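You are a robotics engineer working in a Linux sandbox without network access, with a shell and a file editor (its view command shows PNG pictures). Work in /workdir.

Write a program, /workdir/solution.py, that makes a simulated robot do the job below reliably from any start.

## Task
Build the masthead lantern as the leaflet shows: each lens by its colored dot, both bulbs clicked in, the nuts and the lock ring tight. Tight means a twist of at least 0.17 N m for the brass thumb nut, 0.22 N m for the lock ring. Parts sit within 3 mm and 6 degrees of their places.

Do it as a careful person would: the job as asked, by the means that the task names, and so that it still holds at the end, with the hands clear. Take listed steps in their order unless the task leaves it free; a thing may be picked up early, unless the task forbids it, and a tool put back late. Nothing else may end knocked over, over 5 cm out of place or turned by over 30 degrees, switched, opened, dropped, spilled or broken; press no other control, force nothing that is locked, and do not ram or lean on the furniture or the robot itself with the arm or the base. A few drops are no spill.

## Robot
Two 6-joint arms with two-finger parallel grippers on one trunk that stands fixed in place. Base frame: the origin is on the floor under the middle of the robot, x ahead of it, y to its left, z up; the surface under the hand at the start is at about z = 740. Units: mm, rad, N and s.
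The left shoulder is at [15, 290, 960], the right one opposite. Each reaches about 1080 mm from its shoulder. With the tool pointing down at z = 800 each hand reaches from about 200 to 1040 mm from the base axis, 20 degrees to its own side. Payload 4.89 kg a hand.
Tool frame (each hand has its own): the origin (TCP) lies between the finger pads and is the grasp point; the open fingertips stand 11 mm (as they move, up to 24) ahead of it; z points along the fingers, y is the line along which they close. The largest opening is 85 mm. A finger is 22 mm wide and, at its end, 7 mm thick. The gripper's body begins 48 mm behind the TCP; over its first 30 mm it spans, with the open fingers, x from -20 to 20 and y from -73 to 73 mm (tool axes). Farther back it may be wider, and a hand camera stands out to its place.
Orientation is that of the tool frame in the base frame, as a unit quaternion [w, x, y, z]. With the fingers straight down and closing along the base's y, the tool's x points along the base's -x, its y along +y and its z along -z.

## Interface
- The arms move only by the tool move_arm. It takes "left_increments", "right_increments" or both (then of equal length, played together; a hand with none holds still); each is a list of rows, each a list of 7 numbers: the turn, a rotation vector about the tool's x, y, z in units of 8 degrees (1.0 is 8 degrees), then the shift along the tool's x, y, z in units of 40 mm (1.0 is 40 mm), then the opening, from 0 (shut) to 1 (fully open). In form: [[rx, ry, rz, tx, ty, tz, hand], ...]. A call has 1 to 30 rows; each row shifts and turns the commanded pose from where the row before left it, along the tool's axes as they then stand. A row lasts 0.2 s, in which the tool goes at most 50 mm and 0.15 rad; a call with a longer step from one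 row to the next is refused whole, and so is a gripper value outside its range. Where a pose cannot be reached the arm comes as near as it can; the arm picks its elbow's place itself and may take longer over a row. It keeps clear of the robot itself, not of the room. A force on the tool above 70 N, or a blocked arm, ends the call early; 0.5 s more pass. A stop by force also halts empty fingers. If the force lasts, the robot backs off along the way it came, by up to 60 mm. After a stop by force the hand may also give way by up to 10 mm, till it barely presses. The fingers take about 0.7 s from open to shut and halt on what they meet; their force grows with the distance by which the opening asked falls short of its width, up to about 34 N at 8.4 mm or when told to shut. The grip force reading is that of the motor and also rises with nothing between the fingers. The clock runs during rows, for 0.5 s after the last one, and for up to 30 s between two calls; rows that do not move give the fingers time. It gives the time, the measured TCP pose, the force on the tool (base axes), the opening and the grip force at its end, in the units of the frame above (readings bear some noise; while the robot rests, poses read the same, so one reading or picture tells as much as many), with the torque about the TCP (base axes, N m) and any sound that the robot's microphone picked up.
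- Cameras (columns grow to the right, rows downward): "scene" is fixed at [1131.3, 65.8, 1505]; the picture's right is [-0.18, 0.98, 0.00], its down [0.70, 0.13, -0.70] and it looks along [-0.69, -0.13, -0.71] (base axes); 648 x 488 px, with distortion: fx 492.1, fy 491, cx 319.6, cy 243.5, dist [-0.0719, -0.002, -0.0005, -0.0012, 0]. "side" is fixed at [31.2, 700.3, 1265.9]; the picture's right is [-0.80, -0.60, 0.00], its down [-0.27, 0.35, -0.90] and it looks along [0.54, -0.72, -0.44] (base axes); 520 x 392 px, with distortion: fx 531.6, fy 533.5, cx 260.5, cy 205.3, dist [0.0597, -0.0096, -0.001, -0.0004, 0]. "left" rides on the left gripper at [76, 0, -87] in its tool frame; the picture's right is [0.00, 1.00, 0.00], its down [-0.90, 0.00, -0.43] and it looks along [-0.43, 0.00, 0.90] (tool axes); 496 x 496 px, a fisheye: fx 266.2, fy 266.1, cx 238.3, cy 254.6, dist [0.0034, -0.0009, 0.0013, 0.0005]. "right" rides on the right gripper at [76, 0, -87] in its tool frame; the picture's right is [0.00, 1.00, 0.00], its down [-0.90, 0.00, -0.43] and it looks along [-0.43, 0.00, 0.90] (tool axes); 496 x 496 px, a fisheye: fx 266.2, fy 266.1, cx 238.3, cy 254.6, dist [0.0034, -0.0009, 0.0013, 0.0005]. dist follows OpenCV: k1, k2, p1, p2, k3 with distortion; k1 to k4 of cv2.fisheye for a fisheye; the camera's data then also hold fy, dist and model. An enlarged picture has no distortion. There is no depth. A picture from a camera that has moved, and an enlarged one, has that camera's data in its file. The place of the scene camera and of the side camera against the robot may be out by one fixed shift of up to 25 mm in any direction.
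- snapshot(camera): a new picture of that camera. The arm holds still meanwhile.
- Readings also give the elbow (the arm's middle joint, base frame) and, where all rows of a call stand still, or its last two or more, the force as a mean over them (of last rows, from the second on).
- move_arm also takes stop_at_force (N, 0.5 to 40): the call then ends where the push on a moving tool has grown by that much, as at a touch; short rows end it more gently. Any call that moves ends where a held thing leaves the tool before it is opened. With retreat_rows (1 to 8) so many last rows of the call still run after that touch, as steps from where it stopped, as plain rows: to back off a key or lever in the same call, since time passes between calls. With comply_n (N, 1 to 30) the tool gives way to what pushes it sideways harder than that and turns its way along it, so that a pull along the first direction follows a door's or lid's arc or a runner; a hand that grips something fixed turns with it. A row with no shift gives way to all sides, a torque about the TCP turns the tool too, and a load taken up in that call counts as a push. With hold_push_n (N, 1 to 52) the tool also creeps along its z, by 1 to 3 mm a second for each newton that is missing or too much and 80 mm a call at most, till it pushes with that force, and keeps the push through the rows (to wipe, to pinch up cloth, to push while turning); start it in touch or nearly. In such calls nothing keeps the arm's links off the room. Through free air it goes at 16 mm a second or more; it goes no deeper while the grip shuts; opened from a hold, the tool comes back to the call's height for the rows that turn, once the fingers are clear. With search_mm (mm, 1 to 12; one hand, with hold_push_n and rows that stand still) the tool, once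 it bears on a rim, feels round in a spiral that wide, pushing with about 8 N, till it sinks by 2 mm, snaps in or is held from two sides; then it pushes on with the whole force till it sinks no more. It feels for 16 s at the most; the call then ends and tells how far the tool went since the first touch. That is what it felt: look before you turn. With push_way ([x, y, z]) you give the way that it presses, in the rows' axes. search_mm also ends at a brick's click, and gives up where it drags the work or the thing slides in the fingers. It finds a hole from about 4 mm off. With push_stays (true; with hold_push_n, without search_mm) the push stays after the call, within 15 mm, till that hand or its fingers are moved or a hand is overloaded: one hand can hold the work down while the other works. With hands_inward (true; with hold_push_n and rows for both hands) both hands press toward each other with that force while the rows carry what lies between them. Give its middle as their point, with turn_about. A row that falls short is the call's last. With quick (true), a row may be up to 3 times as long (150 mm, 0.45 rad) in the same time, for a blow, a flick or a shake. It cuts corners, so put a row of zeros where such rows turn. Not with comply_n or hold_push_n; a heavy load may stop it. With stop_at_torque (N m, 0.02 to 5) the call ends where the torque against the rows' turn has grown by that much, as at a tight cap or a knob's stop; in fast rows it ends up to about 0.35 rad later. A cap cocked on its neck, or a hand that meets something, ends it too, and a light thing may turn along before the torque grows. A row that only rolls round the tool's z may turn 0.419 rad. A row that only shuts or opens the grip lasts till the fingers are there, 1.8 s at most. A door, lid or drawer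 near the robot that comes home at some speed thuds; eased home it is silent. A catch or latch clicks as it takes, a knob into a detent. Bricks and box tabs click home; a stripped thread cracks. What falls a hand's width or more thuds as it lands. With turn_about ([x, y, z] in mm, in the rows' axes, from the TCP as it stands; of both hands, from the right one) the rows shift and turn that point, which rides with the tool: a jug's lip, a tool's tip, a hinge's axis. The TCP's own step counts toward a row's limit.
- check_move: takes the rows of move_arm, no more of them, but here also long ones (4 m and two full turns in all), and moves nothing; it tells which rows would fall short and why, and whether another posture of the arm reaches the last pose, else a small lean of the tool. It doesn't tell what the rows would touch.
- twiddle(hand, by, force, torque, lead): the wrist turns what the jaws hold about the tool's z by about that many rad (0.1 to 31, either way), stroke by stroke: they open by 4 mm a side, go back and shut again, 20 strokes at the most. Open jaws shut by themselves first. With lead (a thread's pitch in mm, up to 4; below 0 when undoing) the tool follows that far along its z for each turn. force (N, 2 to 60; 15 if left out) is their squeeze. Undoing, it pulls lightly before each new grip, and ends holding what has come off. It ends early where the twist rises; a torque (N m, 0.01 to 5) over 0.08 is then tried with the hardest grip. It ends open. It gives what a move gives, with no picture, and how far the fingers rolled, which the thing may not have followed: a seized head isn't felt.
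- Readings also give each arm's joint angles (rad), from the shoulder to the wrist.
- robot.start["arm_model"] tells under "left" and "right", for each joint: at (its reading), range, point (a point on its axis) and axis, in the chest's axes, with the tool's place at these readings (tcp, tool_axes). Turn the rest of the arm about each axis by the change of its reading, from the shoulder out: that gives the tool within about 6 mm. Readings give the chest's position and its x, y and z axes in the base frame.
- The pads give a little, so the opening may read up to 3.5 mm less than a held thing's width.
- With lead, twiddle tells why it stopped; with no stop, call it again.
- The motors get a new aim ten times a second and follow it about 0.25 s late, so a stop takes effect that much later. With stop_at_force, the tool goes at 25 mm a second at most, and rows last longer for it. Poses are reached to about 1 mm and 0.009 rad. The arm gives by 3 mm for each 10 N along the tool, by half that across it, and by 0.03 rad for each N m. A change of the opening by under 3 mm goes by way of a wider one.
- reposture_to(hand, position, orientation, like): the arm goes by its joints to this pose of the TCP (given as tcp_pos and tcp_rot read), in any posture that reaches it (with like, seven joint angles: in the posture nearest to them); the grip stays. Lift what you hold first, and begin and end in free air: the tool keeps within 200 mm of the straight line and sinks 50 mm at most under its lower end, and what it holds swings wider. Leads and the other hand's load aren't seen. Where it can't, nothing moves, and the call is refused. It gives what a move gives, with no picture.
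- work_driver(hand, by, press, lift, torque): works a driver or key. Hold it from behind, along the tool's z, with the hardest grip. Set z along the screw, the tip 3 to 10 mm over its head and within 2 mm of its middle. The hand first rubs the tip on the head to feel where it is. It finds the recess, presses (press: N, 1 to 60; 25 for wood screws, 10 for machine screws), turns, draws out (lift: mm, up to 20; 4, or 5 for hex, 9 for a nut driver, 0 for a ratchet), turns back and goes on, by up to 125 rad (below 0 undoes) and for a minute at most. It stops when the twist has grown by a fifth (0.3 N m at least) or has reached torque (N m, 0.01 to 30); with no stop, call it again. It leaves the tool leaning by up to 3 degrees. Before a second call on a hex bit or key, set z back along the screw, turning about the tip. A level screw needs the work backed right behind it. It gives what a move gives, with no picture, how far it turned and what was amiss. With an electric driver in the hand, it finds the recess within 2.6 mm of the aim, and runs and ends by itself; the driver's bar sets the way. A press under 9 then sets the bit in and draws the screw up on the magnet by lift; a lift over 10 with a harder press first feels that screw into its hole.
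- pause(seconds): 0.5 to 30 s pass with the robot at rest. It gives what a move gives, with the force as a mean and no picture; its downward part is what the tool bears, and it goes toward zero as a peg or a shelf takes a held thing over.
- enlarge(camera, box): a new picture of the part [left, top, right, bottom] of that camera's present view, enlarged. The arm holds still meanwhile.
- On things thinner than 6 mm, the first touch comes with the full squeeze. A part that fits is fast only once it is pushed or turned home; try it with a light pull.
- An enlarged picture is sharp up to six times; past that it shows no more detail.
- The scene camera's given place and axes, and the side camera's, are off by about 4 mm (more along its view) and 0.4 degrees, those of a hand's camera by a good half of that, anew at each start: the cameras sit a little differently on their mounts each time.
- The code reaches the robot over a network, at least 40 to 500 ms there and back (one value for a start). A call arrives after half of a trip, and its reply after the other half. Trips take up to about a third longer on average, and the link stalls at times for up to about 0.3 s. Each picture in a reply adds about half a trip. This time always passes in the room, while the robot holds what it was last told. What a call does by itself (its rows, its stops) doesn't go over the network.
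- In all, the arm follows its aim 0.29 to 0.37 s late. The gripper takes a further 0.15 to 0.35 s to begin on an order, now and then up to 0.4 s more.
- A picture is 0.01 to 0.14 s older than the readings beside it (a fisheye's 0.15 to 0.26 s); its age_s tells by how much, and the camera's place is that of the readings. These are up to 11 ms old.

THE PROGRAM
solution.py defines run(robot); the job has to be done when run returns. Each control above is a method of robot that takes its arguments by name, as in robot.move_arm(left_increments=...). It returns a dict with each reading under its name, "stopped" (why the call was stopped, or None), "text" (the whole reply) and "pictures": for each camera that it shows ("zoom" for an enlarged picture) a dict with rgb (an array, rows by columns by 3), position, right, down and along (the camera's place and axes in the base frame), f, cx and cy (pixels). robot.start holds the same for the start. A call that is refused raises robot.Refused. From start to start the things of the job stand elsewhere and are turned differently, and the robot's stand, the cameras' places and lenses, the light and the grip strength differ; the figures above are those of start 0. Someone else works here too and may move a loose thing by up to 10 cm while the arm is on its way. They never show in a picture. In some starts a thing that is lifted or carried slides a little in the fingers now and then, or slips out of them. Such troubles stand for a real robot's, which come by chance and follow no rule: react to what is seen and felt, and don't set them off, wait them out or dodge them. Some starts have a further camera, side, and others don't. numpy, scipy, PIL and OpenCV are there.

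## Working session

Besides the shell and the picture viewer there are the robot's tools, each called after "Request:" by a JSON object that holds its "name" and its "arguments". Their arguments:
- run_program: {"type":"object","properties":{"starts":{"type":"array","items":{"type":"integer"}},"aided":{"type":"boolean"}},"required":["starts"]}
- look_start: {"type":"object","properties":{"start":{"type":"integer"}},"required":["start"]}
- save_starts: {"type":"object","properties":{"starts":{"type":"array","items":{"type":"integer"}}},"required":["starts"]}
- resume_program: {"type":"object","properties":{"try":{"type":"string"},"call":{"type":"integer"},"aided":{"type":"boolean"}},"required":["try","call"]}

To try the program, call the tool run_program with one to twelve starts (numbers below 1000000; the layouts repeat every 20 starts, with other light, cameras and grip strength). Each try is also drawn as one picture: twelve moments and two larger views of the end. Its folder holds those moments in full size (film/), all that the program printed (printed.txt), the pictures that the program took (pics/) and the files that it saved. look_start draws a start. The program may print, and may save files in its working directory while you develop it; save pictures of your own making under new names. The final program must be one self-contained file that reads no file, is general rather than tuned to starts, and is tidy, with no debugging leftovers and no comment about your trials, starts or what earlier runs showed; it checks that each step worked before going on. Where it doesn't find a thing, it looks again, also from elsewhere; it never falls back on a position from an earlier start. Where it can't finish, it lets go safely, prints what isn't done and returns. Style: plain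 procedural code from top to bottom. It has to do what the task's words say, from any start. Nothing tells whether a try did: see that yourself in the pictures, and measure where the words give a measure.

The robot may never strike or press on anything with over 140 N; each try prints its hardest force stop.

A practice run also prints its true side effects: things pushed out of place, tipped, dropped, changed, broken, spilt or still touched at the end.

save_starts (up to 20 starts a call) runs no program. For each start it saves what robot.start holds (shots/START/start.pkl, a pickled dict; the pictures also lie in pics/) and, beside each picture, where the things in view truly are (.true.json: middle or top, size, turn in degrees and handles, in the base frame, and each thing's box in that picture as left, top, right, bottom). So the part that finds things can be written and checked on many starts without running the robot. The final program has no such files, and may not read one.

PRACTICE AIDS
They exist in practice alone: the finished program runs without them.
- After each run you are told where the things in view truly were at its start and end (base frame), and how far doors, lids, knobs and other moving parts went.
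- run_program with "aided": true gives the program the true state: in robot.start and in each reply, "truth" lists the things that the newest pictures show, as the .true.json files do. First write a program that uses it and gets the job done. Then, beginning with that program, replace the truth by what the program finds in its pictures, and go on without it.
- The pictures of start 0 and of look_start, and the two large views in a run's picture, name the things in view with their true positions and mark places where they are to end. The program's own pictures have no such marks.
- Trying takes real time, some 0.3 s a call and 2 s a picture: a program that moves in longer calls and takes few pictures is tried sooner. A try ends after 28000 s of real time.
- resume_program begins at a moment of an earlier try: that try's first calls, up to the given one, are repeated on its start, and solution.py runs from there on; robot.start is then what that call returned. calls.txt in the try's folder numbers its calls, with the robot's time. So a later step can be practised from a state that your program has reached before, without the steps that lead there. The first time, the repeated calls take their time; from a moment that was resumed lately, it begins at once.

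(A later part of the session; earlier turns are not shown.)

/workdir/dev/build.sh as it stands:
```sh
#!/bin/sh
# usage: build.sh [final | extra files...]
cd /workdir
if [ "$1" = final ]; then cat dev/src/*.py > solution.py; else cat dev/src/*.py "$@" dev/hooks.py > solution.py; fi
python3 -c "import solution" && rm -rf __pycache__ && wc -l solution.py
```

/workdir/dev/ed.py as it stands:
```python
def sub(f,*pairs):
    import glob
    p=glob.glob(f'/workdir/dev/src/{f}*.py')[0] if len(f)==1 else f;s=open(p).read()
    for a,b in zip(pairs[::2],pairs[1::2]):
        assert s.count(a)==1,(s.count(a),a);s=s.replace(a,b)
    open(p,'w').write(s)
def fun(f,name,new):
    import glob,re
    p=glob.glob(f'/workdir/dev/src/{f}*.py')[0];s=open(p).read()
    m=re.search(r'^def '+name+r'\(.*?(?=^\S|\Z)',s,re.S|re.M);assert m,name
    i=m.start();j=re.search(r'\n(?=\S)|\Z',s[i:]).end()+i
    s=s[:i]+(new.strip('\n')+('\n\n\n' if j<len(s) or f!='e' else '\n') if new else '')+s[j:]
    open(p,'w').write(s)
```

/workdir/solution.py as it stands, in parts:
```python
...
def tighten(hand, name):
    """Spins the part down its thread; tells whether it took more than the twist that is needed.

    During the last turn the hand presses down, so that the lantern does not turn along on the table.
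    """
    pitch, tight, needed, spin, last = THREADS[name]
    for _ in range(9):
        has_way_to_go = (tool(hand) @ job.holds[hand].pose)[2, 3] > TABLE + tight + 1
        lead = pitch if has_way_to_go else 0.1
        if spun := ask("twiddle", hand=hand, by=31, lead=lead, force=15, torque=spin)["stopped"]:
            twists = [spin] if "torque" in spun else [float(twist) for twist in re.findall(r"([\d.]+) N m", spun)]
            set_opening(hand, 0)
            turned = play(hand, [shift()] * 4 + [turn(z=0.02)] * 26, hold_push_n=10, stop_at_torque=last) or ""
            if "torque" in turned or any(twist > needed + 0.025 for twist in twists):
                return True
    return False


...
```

```bash
cd /workdir; cp -r dev/src dev/src_028; dev/build.sh final; cat dev/src/a_shapes.py dev/src/b_fit.py
```

```text
1336 solution.py
"""Builds the masthead lantern with two arms and their hand cameras.

Lengths are in mm and angles in rad. A pose is a 4 x 4 matrix. A part's own frame has its
origin in its foot and its z pointing to its top.
"""
import re
from collections import namedtuple
from functools import cache
from types import SimpleNamespace

import cv2
import numpy as np
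from numpy import pi, radians
from numpy.linalg import inv, norm
from scipy.fft import fft2, ifft2, next_fast_len
from scipy.ndimage import gaussian_filter1d, white_tophat
from scipy.optimize import least_squares
from scipy.spatial.transform import Rotation

# ---------------------------------------------------------------- poses


def shift(x=0.0, y=0.0, z=0.0):
    pose = np.eye(4)
    pose[:3, 3] = x, y, z
    return pose


def turn(x=0.0, y=0.0, z=0.0):
    pose = np.eye(4)
    pose[:3, :3] = cv2.Rodrigues(np.array([x, y, z], float))[0]
    return pose


def twist(six):
    return shift(*six[3:]) @ turn(*six[:3])


def aligning(goals, directions):
    """The turn that lays the first direction on its goal and the second as near as it can."""
    frames = []
    for first, second in (goals, directions):
        axes = np.array([first, np.cross(first, second), np.cross(first, np.cross(first, second))], float)
        frames.append(axes / norm(axes, axis=1, keepdims=True))
    pose = np.eye(4)
    pose[:3, :3] = frames[0].T @ frames[1]
    return pose


def rotvec(pose):
    return Rotation.from_matrix(pose[:3, :3]).as_rotvec()


def apply(pose, points):
    return np.asarray(points) @ pose[:3, :3].T + pose[:3, 3]


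def wrap(angle):
    return (angle + pi) % (2 * pi) - pi


def yaw_of(pose):
    return np.arctan2(-pose[0, 1], pose[1, 1])


def tilt_of(pose):
    return np.arccos(np.clip(pose[2, 2], -1, 1))


def is_upright(pose):
    return tilt_of(pose) < 0.5


def is_overturned(pose):
    return tilt_of(pose) > pi - 0.5


def is_lying(pose):
    return not is_upright(pose) and not is_overturned(pose)


def apart(a, b):
    return norm(a[:3, 3] - b[:3, 3])


# ---------------------------------------------------------------- shapes

# A solid is a piece of a tube about z. Its axis lies `out` from the origin in the direction
# `angle`, and it spans `span` to either side of that direction. With no height it is a marking.
Solid = namedtuple("Solid", "inner outer low high out angle span", defaults=(0.0, 0.0, pi))


def slab(near, far, half, low, high, angle=0.0):
    """A box, made as a narrow piece of a very wide tube."""
    wide = 1e4
    return Solid(wide + near, wide + far, low, high, -wide, angle, half / wide)


TABLE = 740.0
STUD_CIRCLE = 60.4
STUD_ANGLES = radians([0, 112.5, -112.5])
DOT_ANGLES = {"red lens": radians(56.25), "green lens": radians(-56.25), "white lens": pi}
SHAPES = {
    "base": [Solid(0, 71.2, 0, 20.8), Solid(49.7, 58.3, 20.8, 20.8), Solid(9, 12, 20.8, 33.5),
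             *[Solid(0, 2.3, 62, 77.5, STUD_CIRCLE, angle) for angle in STUD_ANGLES],
             *[Solid(0, 4, 21, 21, 64.5, angle) for angle in DOT_ANGLES.values()],
             *[Solid(0, 3, 14, 62, STUD_CIRCLE, angle) for angle in STUD_ANGLES],
             *[slab(58, 68.2, 8.2, 20.8, 20.8, angle) for angle in STUD_ANGLES]],
    "stud": [Solid(0, 2.3, 62, 77.5)],
    "wide bulb": [Solid(0, 9.5, 15.5, 34.3), Solid(0, 7.2, 0.5, 15.5)],
    "screen": [Solid(3.7, 6.5, 0, 48), slab(6, 42.5, 1.5, 0, 48)],
    "red lens": [Solid(51.6, 56.5, 0, 47.6, -54, 0, radians(49))],
    "green lens": [Solid(51.6, 56.5, 0, 47.6, -54, 0, radians(49))],
    "white lens": [Solid(51.6, 56.5, 0, 47.6, -54, 0, radians(60.3))],
    "deck": [Solid(0, 70, 0, 5), Solid(0, 24.2, 5, 29.5), Solid(5.8, 15.2, 29.5, 44.2),
             *[Solid(0, 4, 5, 5, STUD_CIRCLE, angle) for angle in STUD_ANGLES]],
    "nut": [Solid(3.85, 11.3, 4, 16), Solid(4.3, 7.6, 0, 4)],
    "slim bulb": [Solid(0, 8, 18.5, 36.5), Solid(0, 5.1, 1, 18.5)],
    "seal": [Solid(16.2, 23.7, 0, 8)],
    "dome": [Solid(0, 19.5, 33, 38.3), Solid(0, 21.1, 4.2, 33), Solid(0, 24, 0, 4.2)],
    "lock ring": [Solid(21.8, 28.9, 20, 22.6), Solid(25.5, 28.9, 0, 20)],
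}

# The lantern's rims show where it stands; its studs, dots, pockets and nuts show how it is turned.
NUTS = [Solid(3.85, 11.3, 71.5, 83.5, STUD_CIRCLE, angle) for angle in STUD_ANGLES]
SHAPES |= {("rims", name): SHAPES[name][:3] for name in ("base", "deck")}
SHAPES |= {("details", nuts): SHAPES["base"][3:] + NUTS[:nuts] for nuts in range(4)}

SQUAT_PARTS = ("nut", "dome", "lock ring")  # dropped, they may come to stand on either end


def along_lens(angle):
    """A step along a lens's arc."""
    return shift(-54) @ turn(z=angle) @ shift(54)


def tip_ahead(opening):
    """How far the fingertips stand ahead of the TCP."""
    return 24 - 0.924 * (57 - np.sqrt(57 ** 2 - (opening / 2 - 5) ** 2))


def fingers(opening):
    half, tip, solids = opening / 2, tip_ahead(opening), []
    for side in (pi / 2, -pi / 2):
        solids += [slab(half, half + 8, 11.5, tip - 38, tip + 0.5, side),
                   slab(half + 3, half + 16, 14, tip - 50, tip - 18, side),
                   slab(half / 2 + 2, half / 2 + 52, 20, -80, tip - 44, side)]
    return solids


def hand_shape(opening):
    return [*fingers(opening), slab(-60, 100, 38, -150, -62)]


def solid_points(solid, radius, angle, z):
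    radius, angle, z = np.broadcast_arrays(radius, angle + solid.angle, z)
    return np.stack([solid.out * np.cos(solid.angle) + radius * np.cos(angle),
                     solid.out * np.sin(solid.angle) + radius * np.sin(angle), z], -1)


@cache
def cross_sections(solid):
    """The four corners of the solid's cross-section at steps along its span."""
    angles = np.linspace(-solid.span, solid.span, int(solid.span / 0.15) + 2)
    radii, heights = np.array([solid.inner, solid.outer] * 2), np.repeat([solid.low, solid.high], 2)
    return solid_points(solid, radii, angles[:, None], heights)


CORNERS = {name: np.vstack([cross_sections(solid).reshape(-1, 3) for solid in shape])
           for name, shape in SHAPES.items()}


def middle_of(name, pose):
    return apply(pose, (CORNERS[name].min(0) + CORNERS[name].max(0)) / 2)


@cache
def radius_of(name):
    return norm(CORNERS[name] - middle_of(name, shift()), axis=1).max()


def upside_down(name):
    return shift(z=2 * middle_of(name, shift())[2]) @ turn(x=pi)


def heights_of(name, pose):
    """The heights of the part's lowest and highest point."""
    heights = apply(pose, CORNERS[name])[:, 2]
    return heights.min(), heights.max()


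def outside(shape, points):
    """About how far each point lies outside the shape; below zero inside it."""
    x, y, z = np.moveaxis(points, -1, 0)
    least = np.full(z.shape, np.inf)
    for solid in shape:
        if solid.high > solid.low:
            cos, sin = np.cos(solid.angle), np.sin(solid.angle)
            ahead, aside = x * cos + y * sin - solid.out, y * cos - x * sin
            radius = np.sqrt(ahead ** 2 + aside ** 2)
            gap = np.maximum(radius - solid.outer, np.maximum(solid.low - z, z - solid.high))
            if solid.inner:
                gap = np.maximum(gap, solid.inner - radius)
            if solid.span < pi:
                gap = np.maximum(gap, abs(aside) * np.cos(solid.span) - ahead * np.sin(solid.span))
            least = np.minimum(least, gap)
    return least


def edge_points(shape, eye, spacing=1.5):
    """Points along the edges and the outline that a shape shows to an eye, and their directions."""
    lines = []
    for solid in shape:
        radii = {solid.inner, solid.outer} - {0}
        heights = {solid.low, solid.high}
        upward = np.linspace(solid.low, solid.high, int((solid.high - solid.low) / spacing) + 1)
        for radius in radii:
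            count = max(int(2 * solid.span * radius / spacing), int(8 * solid.span)) + 2
            lines += [solid_points(solid, radius, np.linspace(-solid.span, solid.span, count), z) for z in heights]
        if solid.span < pi:
            across = np.linspace(solid.inner, solid.outer, int((solid.outer - solid.inner) / spacing) + 1)
            for end in (-solid.span, solid.span):
                lines += [solid_points(solid, across, end, z) for z in heights]
                lines += [solid_points(solid, radius, end, upward) for radius in radii]
        x, y, _ = eye - solid_points(solid, 0, 0, 0)
        graze = np.arccos(min(1, solid.outer / max(np.hypot(x, y), 1e-6)))
        for angle in wrap(np.arctan2(y, x) - solid.angle + np.array([graze, -graze])):
            if graze and abs(angle) < solid.span:
                lines.append(solid_points(solid, solid.outer, angle, upward))
    return (np.vstack([(line[1:] + line[:-1]) / 2 for line in lines]),
            np.vstack([line[1:] - line[:-1] for line in lines]))


# ---------------------------------------------------------------- fitting shapes to pictures

# A view is a dict: the picture (rgb), the camera's pose (eye) and lens (f, centre), the hand
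# that took it and that hand's pose (tool) and opening.


def project(view, points):
    seen = apply(inv(view["eye"]), points)
    return seen[..., :2] / np.maximum(seen[..., 2:], 1) * view["f"] + view["centre"]


def sample(image, pixels):
    pixels = pixels.astype(np.float32)
    return cv2.remap(image, pixels[..., 0], pixels[..., 1], cv2.INTER_LINEAR, borderMode=cv2.BORDER_REPLICATE)


def in_picture(view, pixels):
    return ((pixels > 2) & (pixels < np.array(view["rgb"].shape[1::-1]) - 3)).all(-1)


def visible_edges(name, pose, view, others):
    """The part's edge points that neither it, the hand nor the others (shape, pose) hide."""
    eye = apply(inv(pose), view["eye"][:3, 3])
    points, directions = edge_points(SHAPES[name], eye)
    keep = np.flatnonzero(in_picture(view, project(view, apply(pose, points))))
    screens = [(SHAPES[name], pose, -0.15), *[(shape, at, 0.5) for shape, at in others],
               (fingers(view["opening"]), view["tool"], 0.7)]
    steps = np.r_[0.6, 1.3, np.arange(2, 20, 1.5), np.arange(20, 80, 3)]
    for shape, at, margin in screens:
        rays = eye - points[keep]
        lengths = norm(rays, axis=1, keepdims=True)
        start = np.maximum(lengths - 140, 0) if at is view["tool"] else 0
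        along = points[keep, None] + rays[:, None] * ((start + steps) / lengths)[..., None]
        keep = keep[(outside(shape, apply(inv(at) @ pose, along)) > margin).all(1)]
    return points[keep], directions[keep]


def match_edges(view, pose, points, directions, reach):
    """For each edge point: the likeliest edge pixel within reach, the normal (mm per pixel), a weight."""
    if not len(points):
        return np.zeros((0, 2)), np.zeros((0, 2)), np.zeros(0)
    world = apply(pose, points)
    pixels = project(view, world)
    along = project(view, apply(pose, points + 0.1 * directions)) - pixels
    stretch = norm(along, axis=1) + 1e-9
    along /= stretch[:, None]
    normal = along[:, ::-1] * [1, -1]
    scale = view["f"] / apply(inv(view["eye"]), world)[:, 2]
    window = np.maximum(reach * scale, 2.0)[:, None]
    offsets = np.arange(-np.ceil(window.max()) - 2, np.ceil(window.max()) + 3)
    across = pixels[:, None] + normal[:, None] * offsets[:, None]
    profile = sum(sample(view["smooth"], across + side * along[:, None]) for side in (-1.5, 0, 1.5)) / 3
    slope = norm(np.gradient(profile, axis=1), axis=2)
    sideways = norm(sample(view["smooth"], across + along[:, None])
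                    - sample(view["smooth"], across - along[:, None]), axis=2) / 2
    contrast = np.maximum(slope - sideways, 0) / (profile.mean(2) + 25)
    before, here, after = slope[:, :-2], slope[:, 1:-1], slope[:, 2:]
    peaks = contrast[:, 1:-1] * ((here > before) & (here >= after) & (abs(offsets[1:-1]) <= window))
    best = np.arange(len(points)), (np.sqrt(peaks) * np.exp(-(offsets[1:-1] / window) ** 2)).argmax(1)
    bend = np.minimum(before[best] - 2 * here[best] + after[best], -1e-6)
    found = offsets[1:-1][best[1]] + np.clip((before[best] - after[best]) / (2 * bend), -0.5, 0.5)
    weight = np.clip((peaks[best] - 0.015) / 0.04, 0, 1)
    return pixels + normal * found[:, None], normal / scale[:, None], weight


def misfit(view, pose, points, match):
    pixels, normal, _ = match
    return ((project(view, apply(pose, points)) - pixels) * normal).sum(1)


def fit(name, guess, views, doubt, reach=3.0, others=(), about=None):
    """Refines a pose on the edges in the views; gives it and the share of its edges that show.

    `doubt` is how far the guess may be off, about and along the axes of `about` (if left out,
    the room's axes at the part's middle).
    """
    about = shift(*middle_of(name, guess)) if about is None else about
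    within = inv(about) @ guess
    six, doubt = np.zeros(6), np.maximum(doubt, 1e-5)
    nudges = np.diag([1e-4] * 3 + [1e-2] * 3)
    for step, window in enumerate(np.r_[np.geomspace(reach, 0.8, 6), 0.8]):
        poses = [about @ twist(six + nudge) @ within for nudge in [0, *nudges]]
        if step % 4 == 0:
            edges = [visible_edges(name, poses[0], view, others) for view in views]
        matches = [match_edges(view, poses[0], *edge, window) for view, edge in zip(views, edges)]
        strength = np.concatenate([match[2] for match in matches])
        if len(strength) < 12:
            return guess, 0.0
        error, *nudged = [np.concatenate([misfit(view, pose, edge[0], match)
                                          for view, edge, match in zip(views, edges, matches)]) for pose in poses]
        slopes = (nudged - error).T / nudges.diagonal()
        for _ in range(4):
            weight = 5 * strength / (1 + (error / (0.35 * window)) ** 2)
            change = np.linalg.solve(slopes.T * weight @ slopes + np.diag(doubt ** -2),
                                     -slopes.T @ (weight * error) - six / doubt ** 2)
            six, error = six + change, error + slopes @ change
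    return about @ twist(six) @ within, float(np.mean(strength * np.exp(-(error / 0.7) ** 2)))


def best_fit(name, guesses, *arguments, enough=0.85):
    """The best of the fits from several guesses; an earlier guess wins a near tie."""
    best = fit(name, guesses[0], *arguments)
    for guess in guesses[1:]:
        if best[1] < enough:
            best = max(best, fit(name, guess, *arguments), key=lambda result: result[1] + 0.03 * (result is best))
    return best


def near(name, pose):
    """The pose and those for which it is easily mistaken."""
    if is_lying(pose):
        middle = shift(*middle_of(name, pose))
        turns = [turn(z=quarter * pi / 2) for quarter in range(4)] + [turn(*pi * pose[:3, 2])]
        return [middle @ change @ inv(middle) @ pose for change in turns]
    if name in DOT_ANGLES:
        return [pose @ along_lens(angle) for angle in (0, 0.1, -0.1, 0.2, -0.2)]
    ways_up = sorted([pose, pose @ upside_down(name)], key=tilt_of) if name in SQUAT_PARTS else [pose]
    nudges = [shift()] + [shift(3 * np.cos(angle), 3 * np.sin(angle)) for angle in np.arange(6) * pi / 3]
    return [nudge @ way_up for nudge in nudges for way_up in ways_up]


NOMINAL_MOUNT = shift(76, 0, -87) @ turn(y=radians(-25.5)) @ turn(z=pi / 2)


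def fit_mount(views, base):
    """The camera's true pose on its hand, and the base's pose, from views of the base."""
    sightings = []
    for view in views:
        pose, found = fit("base", base, [view], [0, 0, 0.1, 5, 5, 5], 9)
        points, directions = visible_edges("base", pose, view, ())
        pixels, normal, weight = match_edges(view, pose, points, directions, 0.8)
        on_dot = points[:, 2] == 21
        if found > 0.4:
            sightings.append((view, points, (pixels, normal, weight * np.where(on_dot, 3, 0.3))))
    if len(sightings) < len(views) - 1:
        return None

    def errors(x):
        mount, pose = NOMINAL_MOUNT @ twist(x[:6]), base @ twist([0, 0, *x[6:], 0])
        return np.concatenate([x[:6] / [0.003, 0.003, 0.003, 2, 2, 3]] + [
            misfit({**view, "eye": view["tool"] @ mount}, pose, points, match) * np.sqrt(match[2])
            for view, points, match in sightings])

    x = least_squares(errors, np.zeros(9), loss="soft_l1", f_scale=0.3, x_scale="jac").x
    return NOMINAL_MOUNT @ twist(x[:6]), base @ twist([0, 0, *x[6:], 0])
```

```bash
cd /workdir; cat dev/src/c_find.py; awk 'length>120' solution.py; python3 -m pyflakes solution.py 2>&1 | head
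```

```text
# ---------------------------------------------------------------- finding parts by colour and outline

COLOUR = {"base": "pale", "wide bulb": "bulb", "screen": "dark", "red lens": "red", "green lens": "green",
          "white lens": "pale", "deck": "dark", "nut": "brass", "slim bulb": "bulb", "seal": "orange",
          "dome": "pale", "lock ring": "pale"}
MIRRORING_SIDES = ("base", "lock ring", "wide bulb", "slim bulb")

# The ring in which a part's coloured marks lie, and the direction of each colour.
MARKS = {"base": (Solid(61, 68, 21, 21), {"red": DOT_ANGLES["red lens"], "green": DOT_ANGLES["green lens"]}),
         "deck": (Solid(41, 49, 5, 5), {"white": 0})}


def ramp(value, zero, one):
    return np.clip((value - zero) / (one - zero), 0, 1)


def best_first(matches):
    return sorted(matches, key=lambda match: -match[0])


def colours(view):
    """How well each pixel matches each colour, judged against the table's wood in the same picture."""
    if "colours" not in view:
        red, green, blue = np.moveaxis(np.log(view["smooth"] + 4), 2, 0)
        tones = np.stack([red - green, green - blue, green], -1)
        woody = (abs(tones[..., 0] - 0.26) < 0.2) & (abs(tones[..., 1] - 0.47) < 0.25) & (green > 3.5)
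        wood = np.median(tones[woody], 0) if woody.any() else np.float32([0.25, 0.4, 4.6])
        ruddy, yellow, light = np.moveaxis(tones - wood, 2, 0)
        grey = ramp(yellow, -0.12, -0.25) * ramp(abs(ruddy - 0.55 * yellow), 0.25, 0.12)
        pale = grey * ramp(light, -0.65, -0.35)
        brass = ramp(yellow, 0.2, 0.4) * ramp(ruddy - 0.35 * yellow, 0.05, -0.1) * ramp(ruddy, -0.45, -0.3)
        dark = ramp(light - 0.35 * grey, -0.4, -0.85) * ramp(abs(ruddy), 0.55, 0.4) * ramp(yellow, 0.4, 0.15)
        wood = ramp(np.hypot(ruddy, yellow), 0.24, 0.16) * ramp(light, -0.8, -0.5)
        view["colours"] = {
            "wood": wood, "bare": wood * ramp(np.hypot(*np.gradient(light)), 0.06, 0.03),
            "red": ramp(ruddy, 0.1, 0.35) * ramp(yellow, 0.1, -0.05),
            "green": ramp(ruddy, -0.25, -0.4) * ramp(ruddy - 0.55 * yellow, -0.1, -0.25),
            "orange": ramp(ruddy, 0.28, 0.42) * ramp(yellow, 0.05, 0.2) * ramp(ruddy - 0.5 * yellow, 0, 0.12),
            "pale": pale, "brass": brass, "bulb": np.maximum(pale, 0.5 * brass), "dark": dark,
            "white": view["smooth"].min(2) / 255}
    return view["colours"]


def from_above(view, image, centre, half, height=TABLE):
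    """The image laid on a level plane, at a pixel a mm: rows along x, columns along y."""
    steps = np.arange(-half, half + 1)
    x, y = np.meshgrid(centre[0] + steps, centre[1] + steps, indexing="ij")
    pixels = project(view, np.stack([x, y, np.full(x.shape, height)], -1))
    return sample(image, pixels) * in_picture(view, pixels)


@cache
def resting_poses(name):
    """For each way in which the part can rest (standing first): its poses, turned all round."""
    standing = [turn(z=angle) for angle in np.linspace(0, 2 * pi, 64, endpoint=False)]
    if name == "screen":
        rests = [standing, [pose @ turn(y=0.12) @ turn(x=pi / 2) for pose in standing]]
    elif name in DOT_ANGLES:
        rests = [standing] + [[pose @ turn(y=side) for pose in standing[:32]] for side in (pi / 2, -pi / 2)]
    elif name in ("base", "deck", "seal"):
        rests = [standing[:1]]
    else:
        rests = [standing[:1], [pose @ turn(y=pi / 2) for pose in standing]]
    if name in SQUAT_PARTS:
        rests.append([upside_down(name)])
    return [[shift(*-middle_of(name, pose)[:2], -heights_of(name, pose)[0]) @ pose for pose in poses]
            for poses in rests]


def silhouette(shape, pose, eye, centre, half, height):
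    """What the shape covers of a level plane as seen from the eye, drawn as from_above does."""
    drawing = np.zeros((2 * half + 1, 2 * half + 1), np.uint8)
    for solid in shape:
        rays = apply(pose, cross_sections(solid)) - eye
        spots = eye[:2] + rays[..., :2] * (height - eye[2]) / rays[..., 2:] - centre + half
        spots = np.round(16 * spots[..., ::-1]).astype(np.int32)
        is_hollow = 10 < solid.inner < 100
        for piece in [spots[i:i + 2] for i in range(len(spots) - 1)] if is_hollow else [spots]:
            cv2.fillConvexPoly(drawing, cv2.convexHull(piece.reshape(-1, 2)), 1, shift=4)
    return drawing


def match_outline(name, view, poses, centre, slack, ground=TABLE):
    """The best of the resting poses at its best place within `slack` of the centre, as (score, pose)."""
    half, height = int(1.25 * radius_of(name)) + 6, ground + middle_of(name, poses[0])[2]
    own, wood, bare = (from_above(view, colours(view)[colour], centre, half + slack, height)
                       for colour in (COLOUR[name], "wood", "bare"))
    busy = np.maximum(own, 0.6 * (1 - wood))
    shows_top = name in MIRRORING_SIDES and is_upright(poses[0])
    if name in MIRRORING_SIDES and not shows_top:
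        own = np.maximum(own, 0.8 * (1 - bare))
    # One complex correlation gives the own colour within the outline less the clutter just outside it.
    size = [next_fast_len(len(own))] * 2
    spectrum, matches = fft2(np.complex64(own + 1j * busy), size), []
    for pose in poses:
        pose = shift(*centre, ground) @ pose
        seen_so = pose, view["eye"][:3, 3], centre, half, height
        body = silhouette(SHAPES[name], *seen_so)
        fringe = cv2.dilate(body, cv2.getStructuringElement(cv2.MORPH_ELLIPSE, (7, 7))) - body
        if shows_top:
            body = silhouette([SHAPES[name][0]._replace(low=SHAPES[name][0].high)], *seen_so)
        pattern = body * np.complex64(1 / (body.sum() + 1)) - fringe * np.complex64(1j / (fringe.sum() + 1))
        scores = ifft2(spectrum * fft2(pattern, size).conj()).real[:2 * slack + 1, :2 * slack + 1]
        row, column = np.unravel_index(scores.argmax(), scores.shape)
        matches.append((scores.max(), shift(row - slack, column - slack) @ pose))
    return best_first(matches)[0]


def turned_by_marks(name, pose, view):
    """The pose turned as the base's dots or the deck's triangle show."""
    ring, marks = MARKS[name]
    angles, profile = radians(np.arange(0, 360, 0.25)), 0
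    for colour, angle in marks.items():
        points = solid_points(ring, np.arange(ring.inner, ring.outer)[:, None], angles + angle, ring.high)
        profile += sample(colours(view)[colour], project(view, apply(pose, points))).mean(0)
    bumps = gaussian_filter1d(white_tophat(profile, 56, mode="wrap"), 12, mode="wrap")
    return pose @ turn(z=angles[bumps.argmax()])


def leaflet_in(view, half, behind):
    """Where from_above shows the leaflet: it is pale, stands beyond x = `behind` and runs out of the picture."""
    pale = np.uint8(from_above(view, 1 - colours(view)["pale"], view["aim"], half, TABLE + 15) < 0.6)
    pale[:, [0, -1]] = 1
    pale[:max(0, int(behind - view["aim"][0] + half))] = 0
    pale[-1] = 1
    _, labels = cv2.connectedComponents(pale)
    return cv2.dilate(np.uint8(labels == labels[-1, 0]), np.ones((17, 17)))


def patches(name, view, behind):
    """The middles of the patches of the part's colour that lie on the table."""
    table = np.zeros(view["rgb"].shape[:2], np.float32)
    plain = cv2.findNonZero(cv2.erode(np.uint8(colours(view)["wood"] > 0.9), np.ones((7, 7))))
    if plain is not None:
        cv2.fillConvexPoly(table, cv2.convexHull(plain), 1)
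    size, half = int(1.4 * radius_of(name)), int(1.1 * view["radius"])
    own, wood = (from_above(view, colours(view)[colour] * table, view["aim"], half, TABLE + 15)
                 for colour in (COLOUR[name], "wood"))
    own *= 1 - leaflet_in(view, half, behind)
    crowd = cv2.GaussianBlur(own, (0, 0), size / 4) * ramp(cv2.blur(wood, (2 * size, 2 * size)), 0.3, 0.7)
    for _ in range(16):
        _, peak, _, (column, row) = cv2.minMaxLoc(crowd)
        if peak < 0.06:
            return
        cv2.circle(crowd, (column, row), int(0.65 * size) + 3, 0, -1)
        yield view["aim"][:2] + [row - half, column - half]


def distinct(name, matches):
    """The matches (score, pose), best first, without those that lie on a better one."""
    kept = []
    for score, pose in best_first(matches):
        gaps = [norm((middle_of(name, pose) - middle_of(name, other))[:2]) for _, other in kept]
        if score > 0.12 and min(gaps, default=np.inf) > 12 + 0.3 * radius_of(name):
            kept.append((score, pose))
    return kept


def sightings(name, views, behind):
    """Places where the part may be, as (score, pose), best first."""
    size, rough, checked = radius_of(name), [], []
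    for view in views:
        centres = list(patches(name, view, behind))
        for poses in resting_poses(name):
            matches = [match_outline(name, view, poses[::4], centre, int(0.9 * size)) for centre in centres]
            rough += [(*match, view, poses) for match in distinct(name, matches)]
    for _, pose, view, poses in best_first(rough)[:7 + 3 * len(views)]:
        for tried, slack in ((poses[::2], int(0.4 * size)), (poses, 5)):
            score, pose = match_outline(name, view, tried, middle_of(name, pose)[:2], slack)
        pose, shown = fit(name, pose, [view], [0, 0, 0.1, 3, 3, 0], 3.5)
        checked.append((score * (shown + 0.1), pose))
    return distinct(name, checked)
python3.13: No module named pyflakes
```

```bash
cd /workdir; ./py - <<'EOF'
from ed import *
sub('e','''            twists = [spin] if "torque" in spun else [float(twist) for twist in re.findall(r"([\\d.]+) N m", spun)]
''','''            reached = spin if "torque" in spun else max(map(float, re.findall(r"([\\d.]+) N m", spun)), default=0)
''','''any(twist > needed + 0.025 for twist in twists)''','''reached > needed + 0.025''')
sub('b','    sightings = []\n','    matches = []\n','sightings.append(','matches.append(','if len(sightings) <','if len(matches) <','match in sightings]','match in matches]')
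EOF
rm -rf dev/src_028; cp -r dev/src dev/src_029; dev/build.sh final; awk 'length>120' solution.py; sed -n '/^def tighten/,/^def look_at_seat/p' solution.py; grep -n -i -E "truth|open\(|pickle|debug" solution.py; md5sum solution.py
```

```text
1336 solution.py
def tighten(hand, name):
    """Spins the part down its thread; tells whether it took more than the twist that is needed.

    During the last turn the hand presses down, so that the lantern does not turn along on the table.
    """
    pitch, tight, needed, spin, last = THREADS[name]
    for _ in range(9):
        has_way_to_go = (tool(hand) @ job.holds[hand].pose)[2, 3] > TABLE + tight + 1
        lead = pitch if has_way_to_go else 0.1
        if spun := ask("twiddle", hand=hand, by=31, lead=lead, force=15, torque=spin)["stopped"]:
            reached = spin if "torque" in spun else max(map(float, re.findall(r"([\d.]+) N m", spun)), default=0)
            set_opening(hand, 0)
            turned = play(hand, [shift()] * 4 + [turn(z=0.02)] * 26, hold_push_n=10, stop_at_torque=last) or ""
            if "torque" in turned or reached > needed + 0.025:
                return True
    return False


def look_at_seat(hand, name, place):
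c517d49e45a3269ec6dbb0faaa4e292d  solution.py
```

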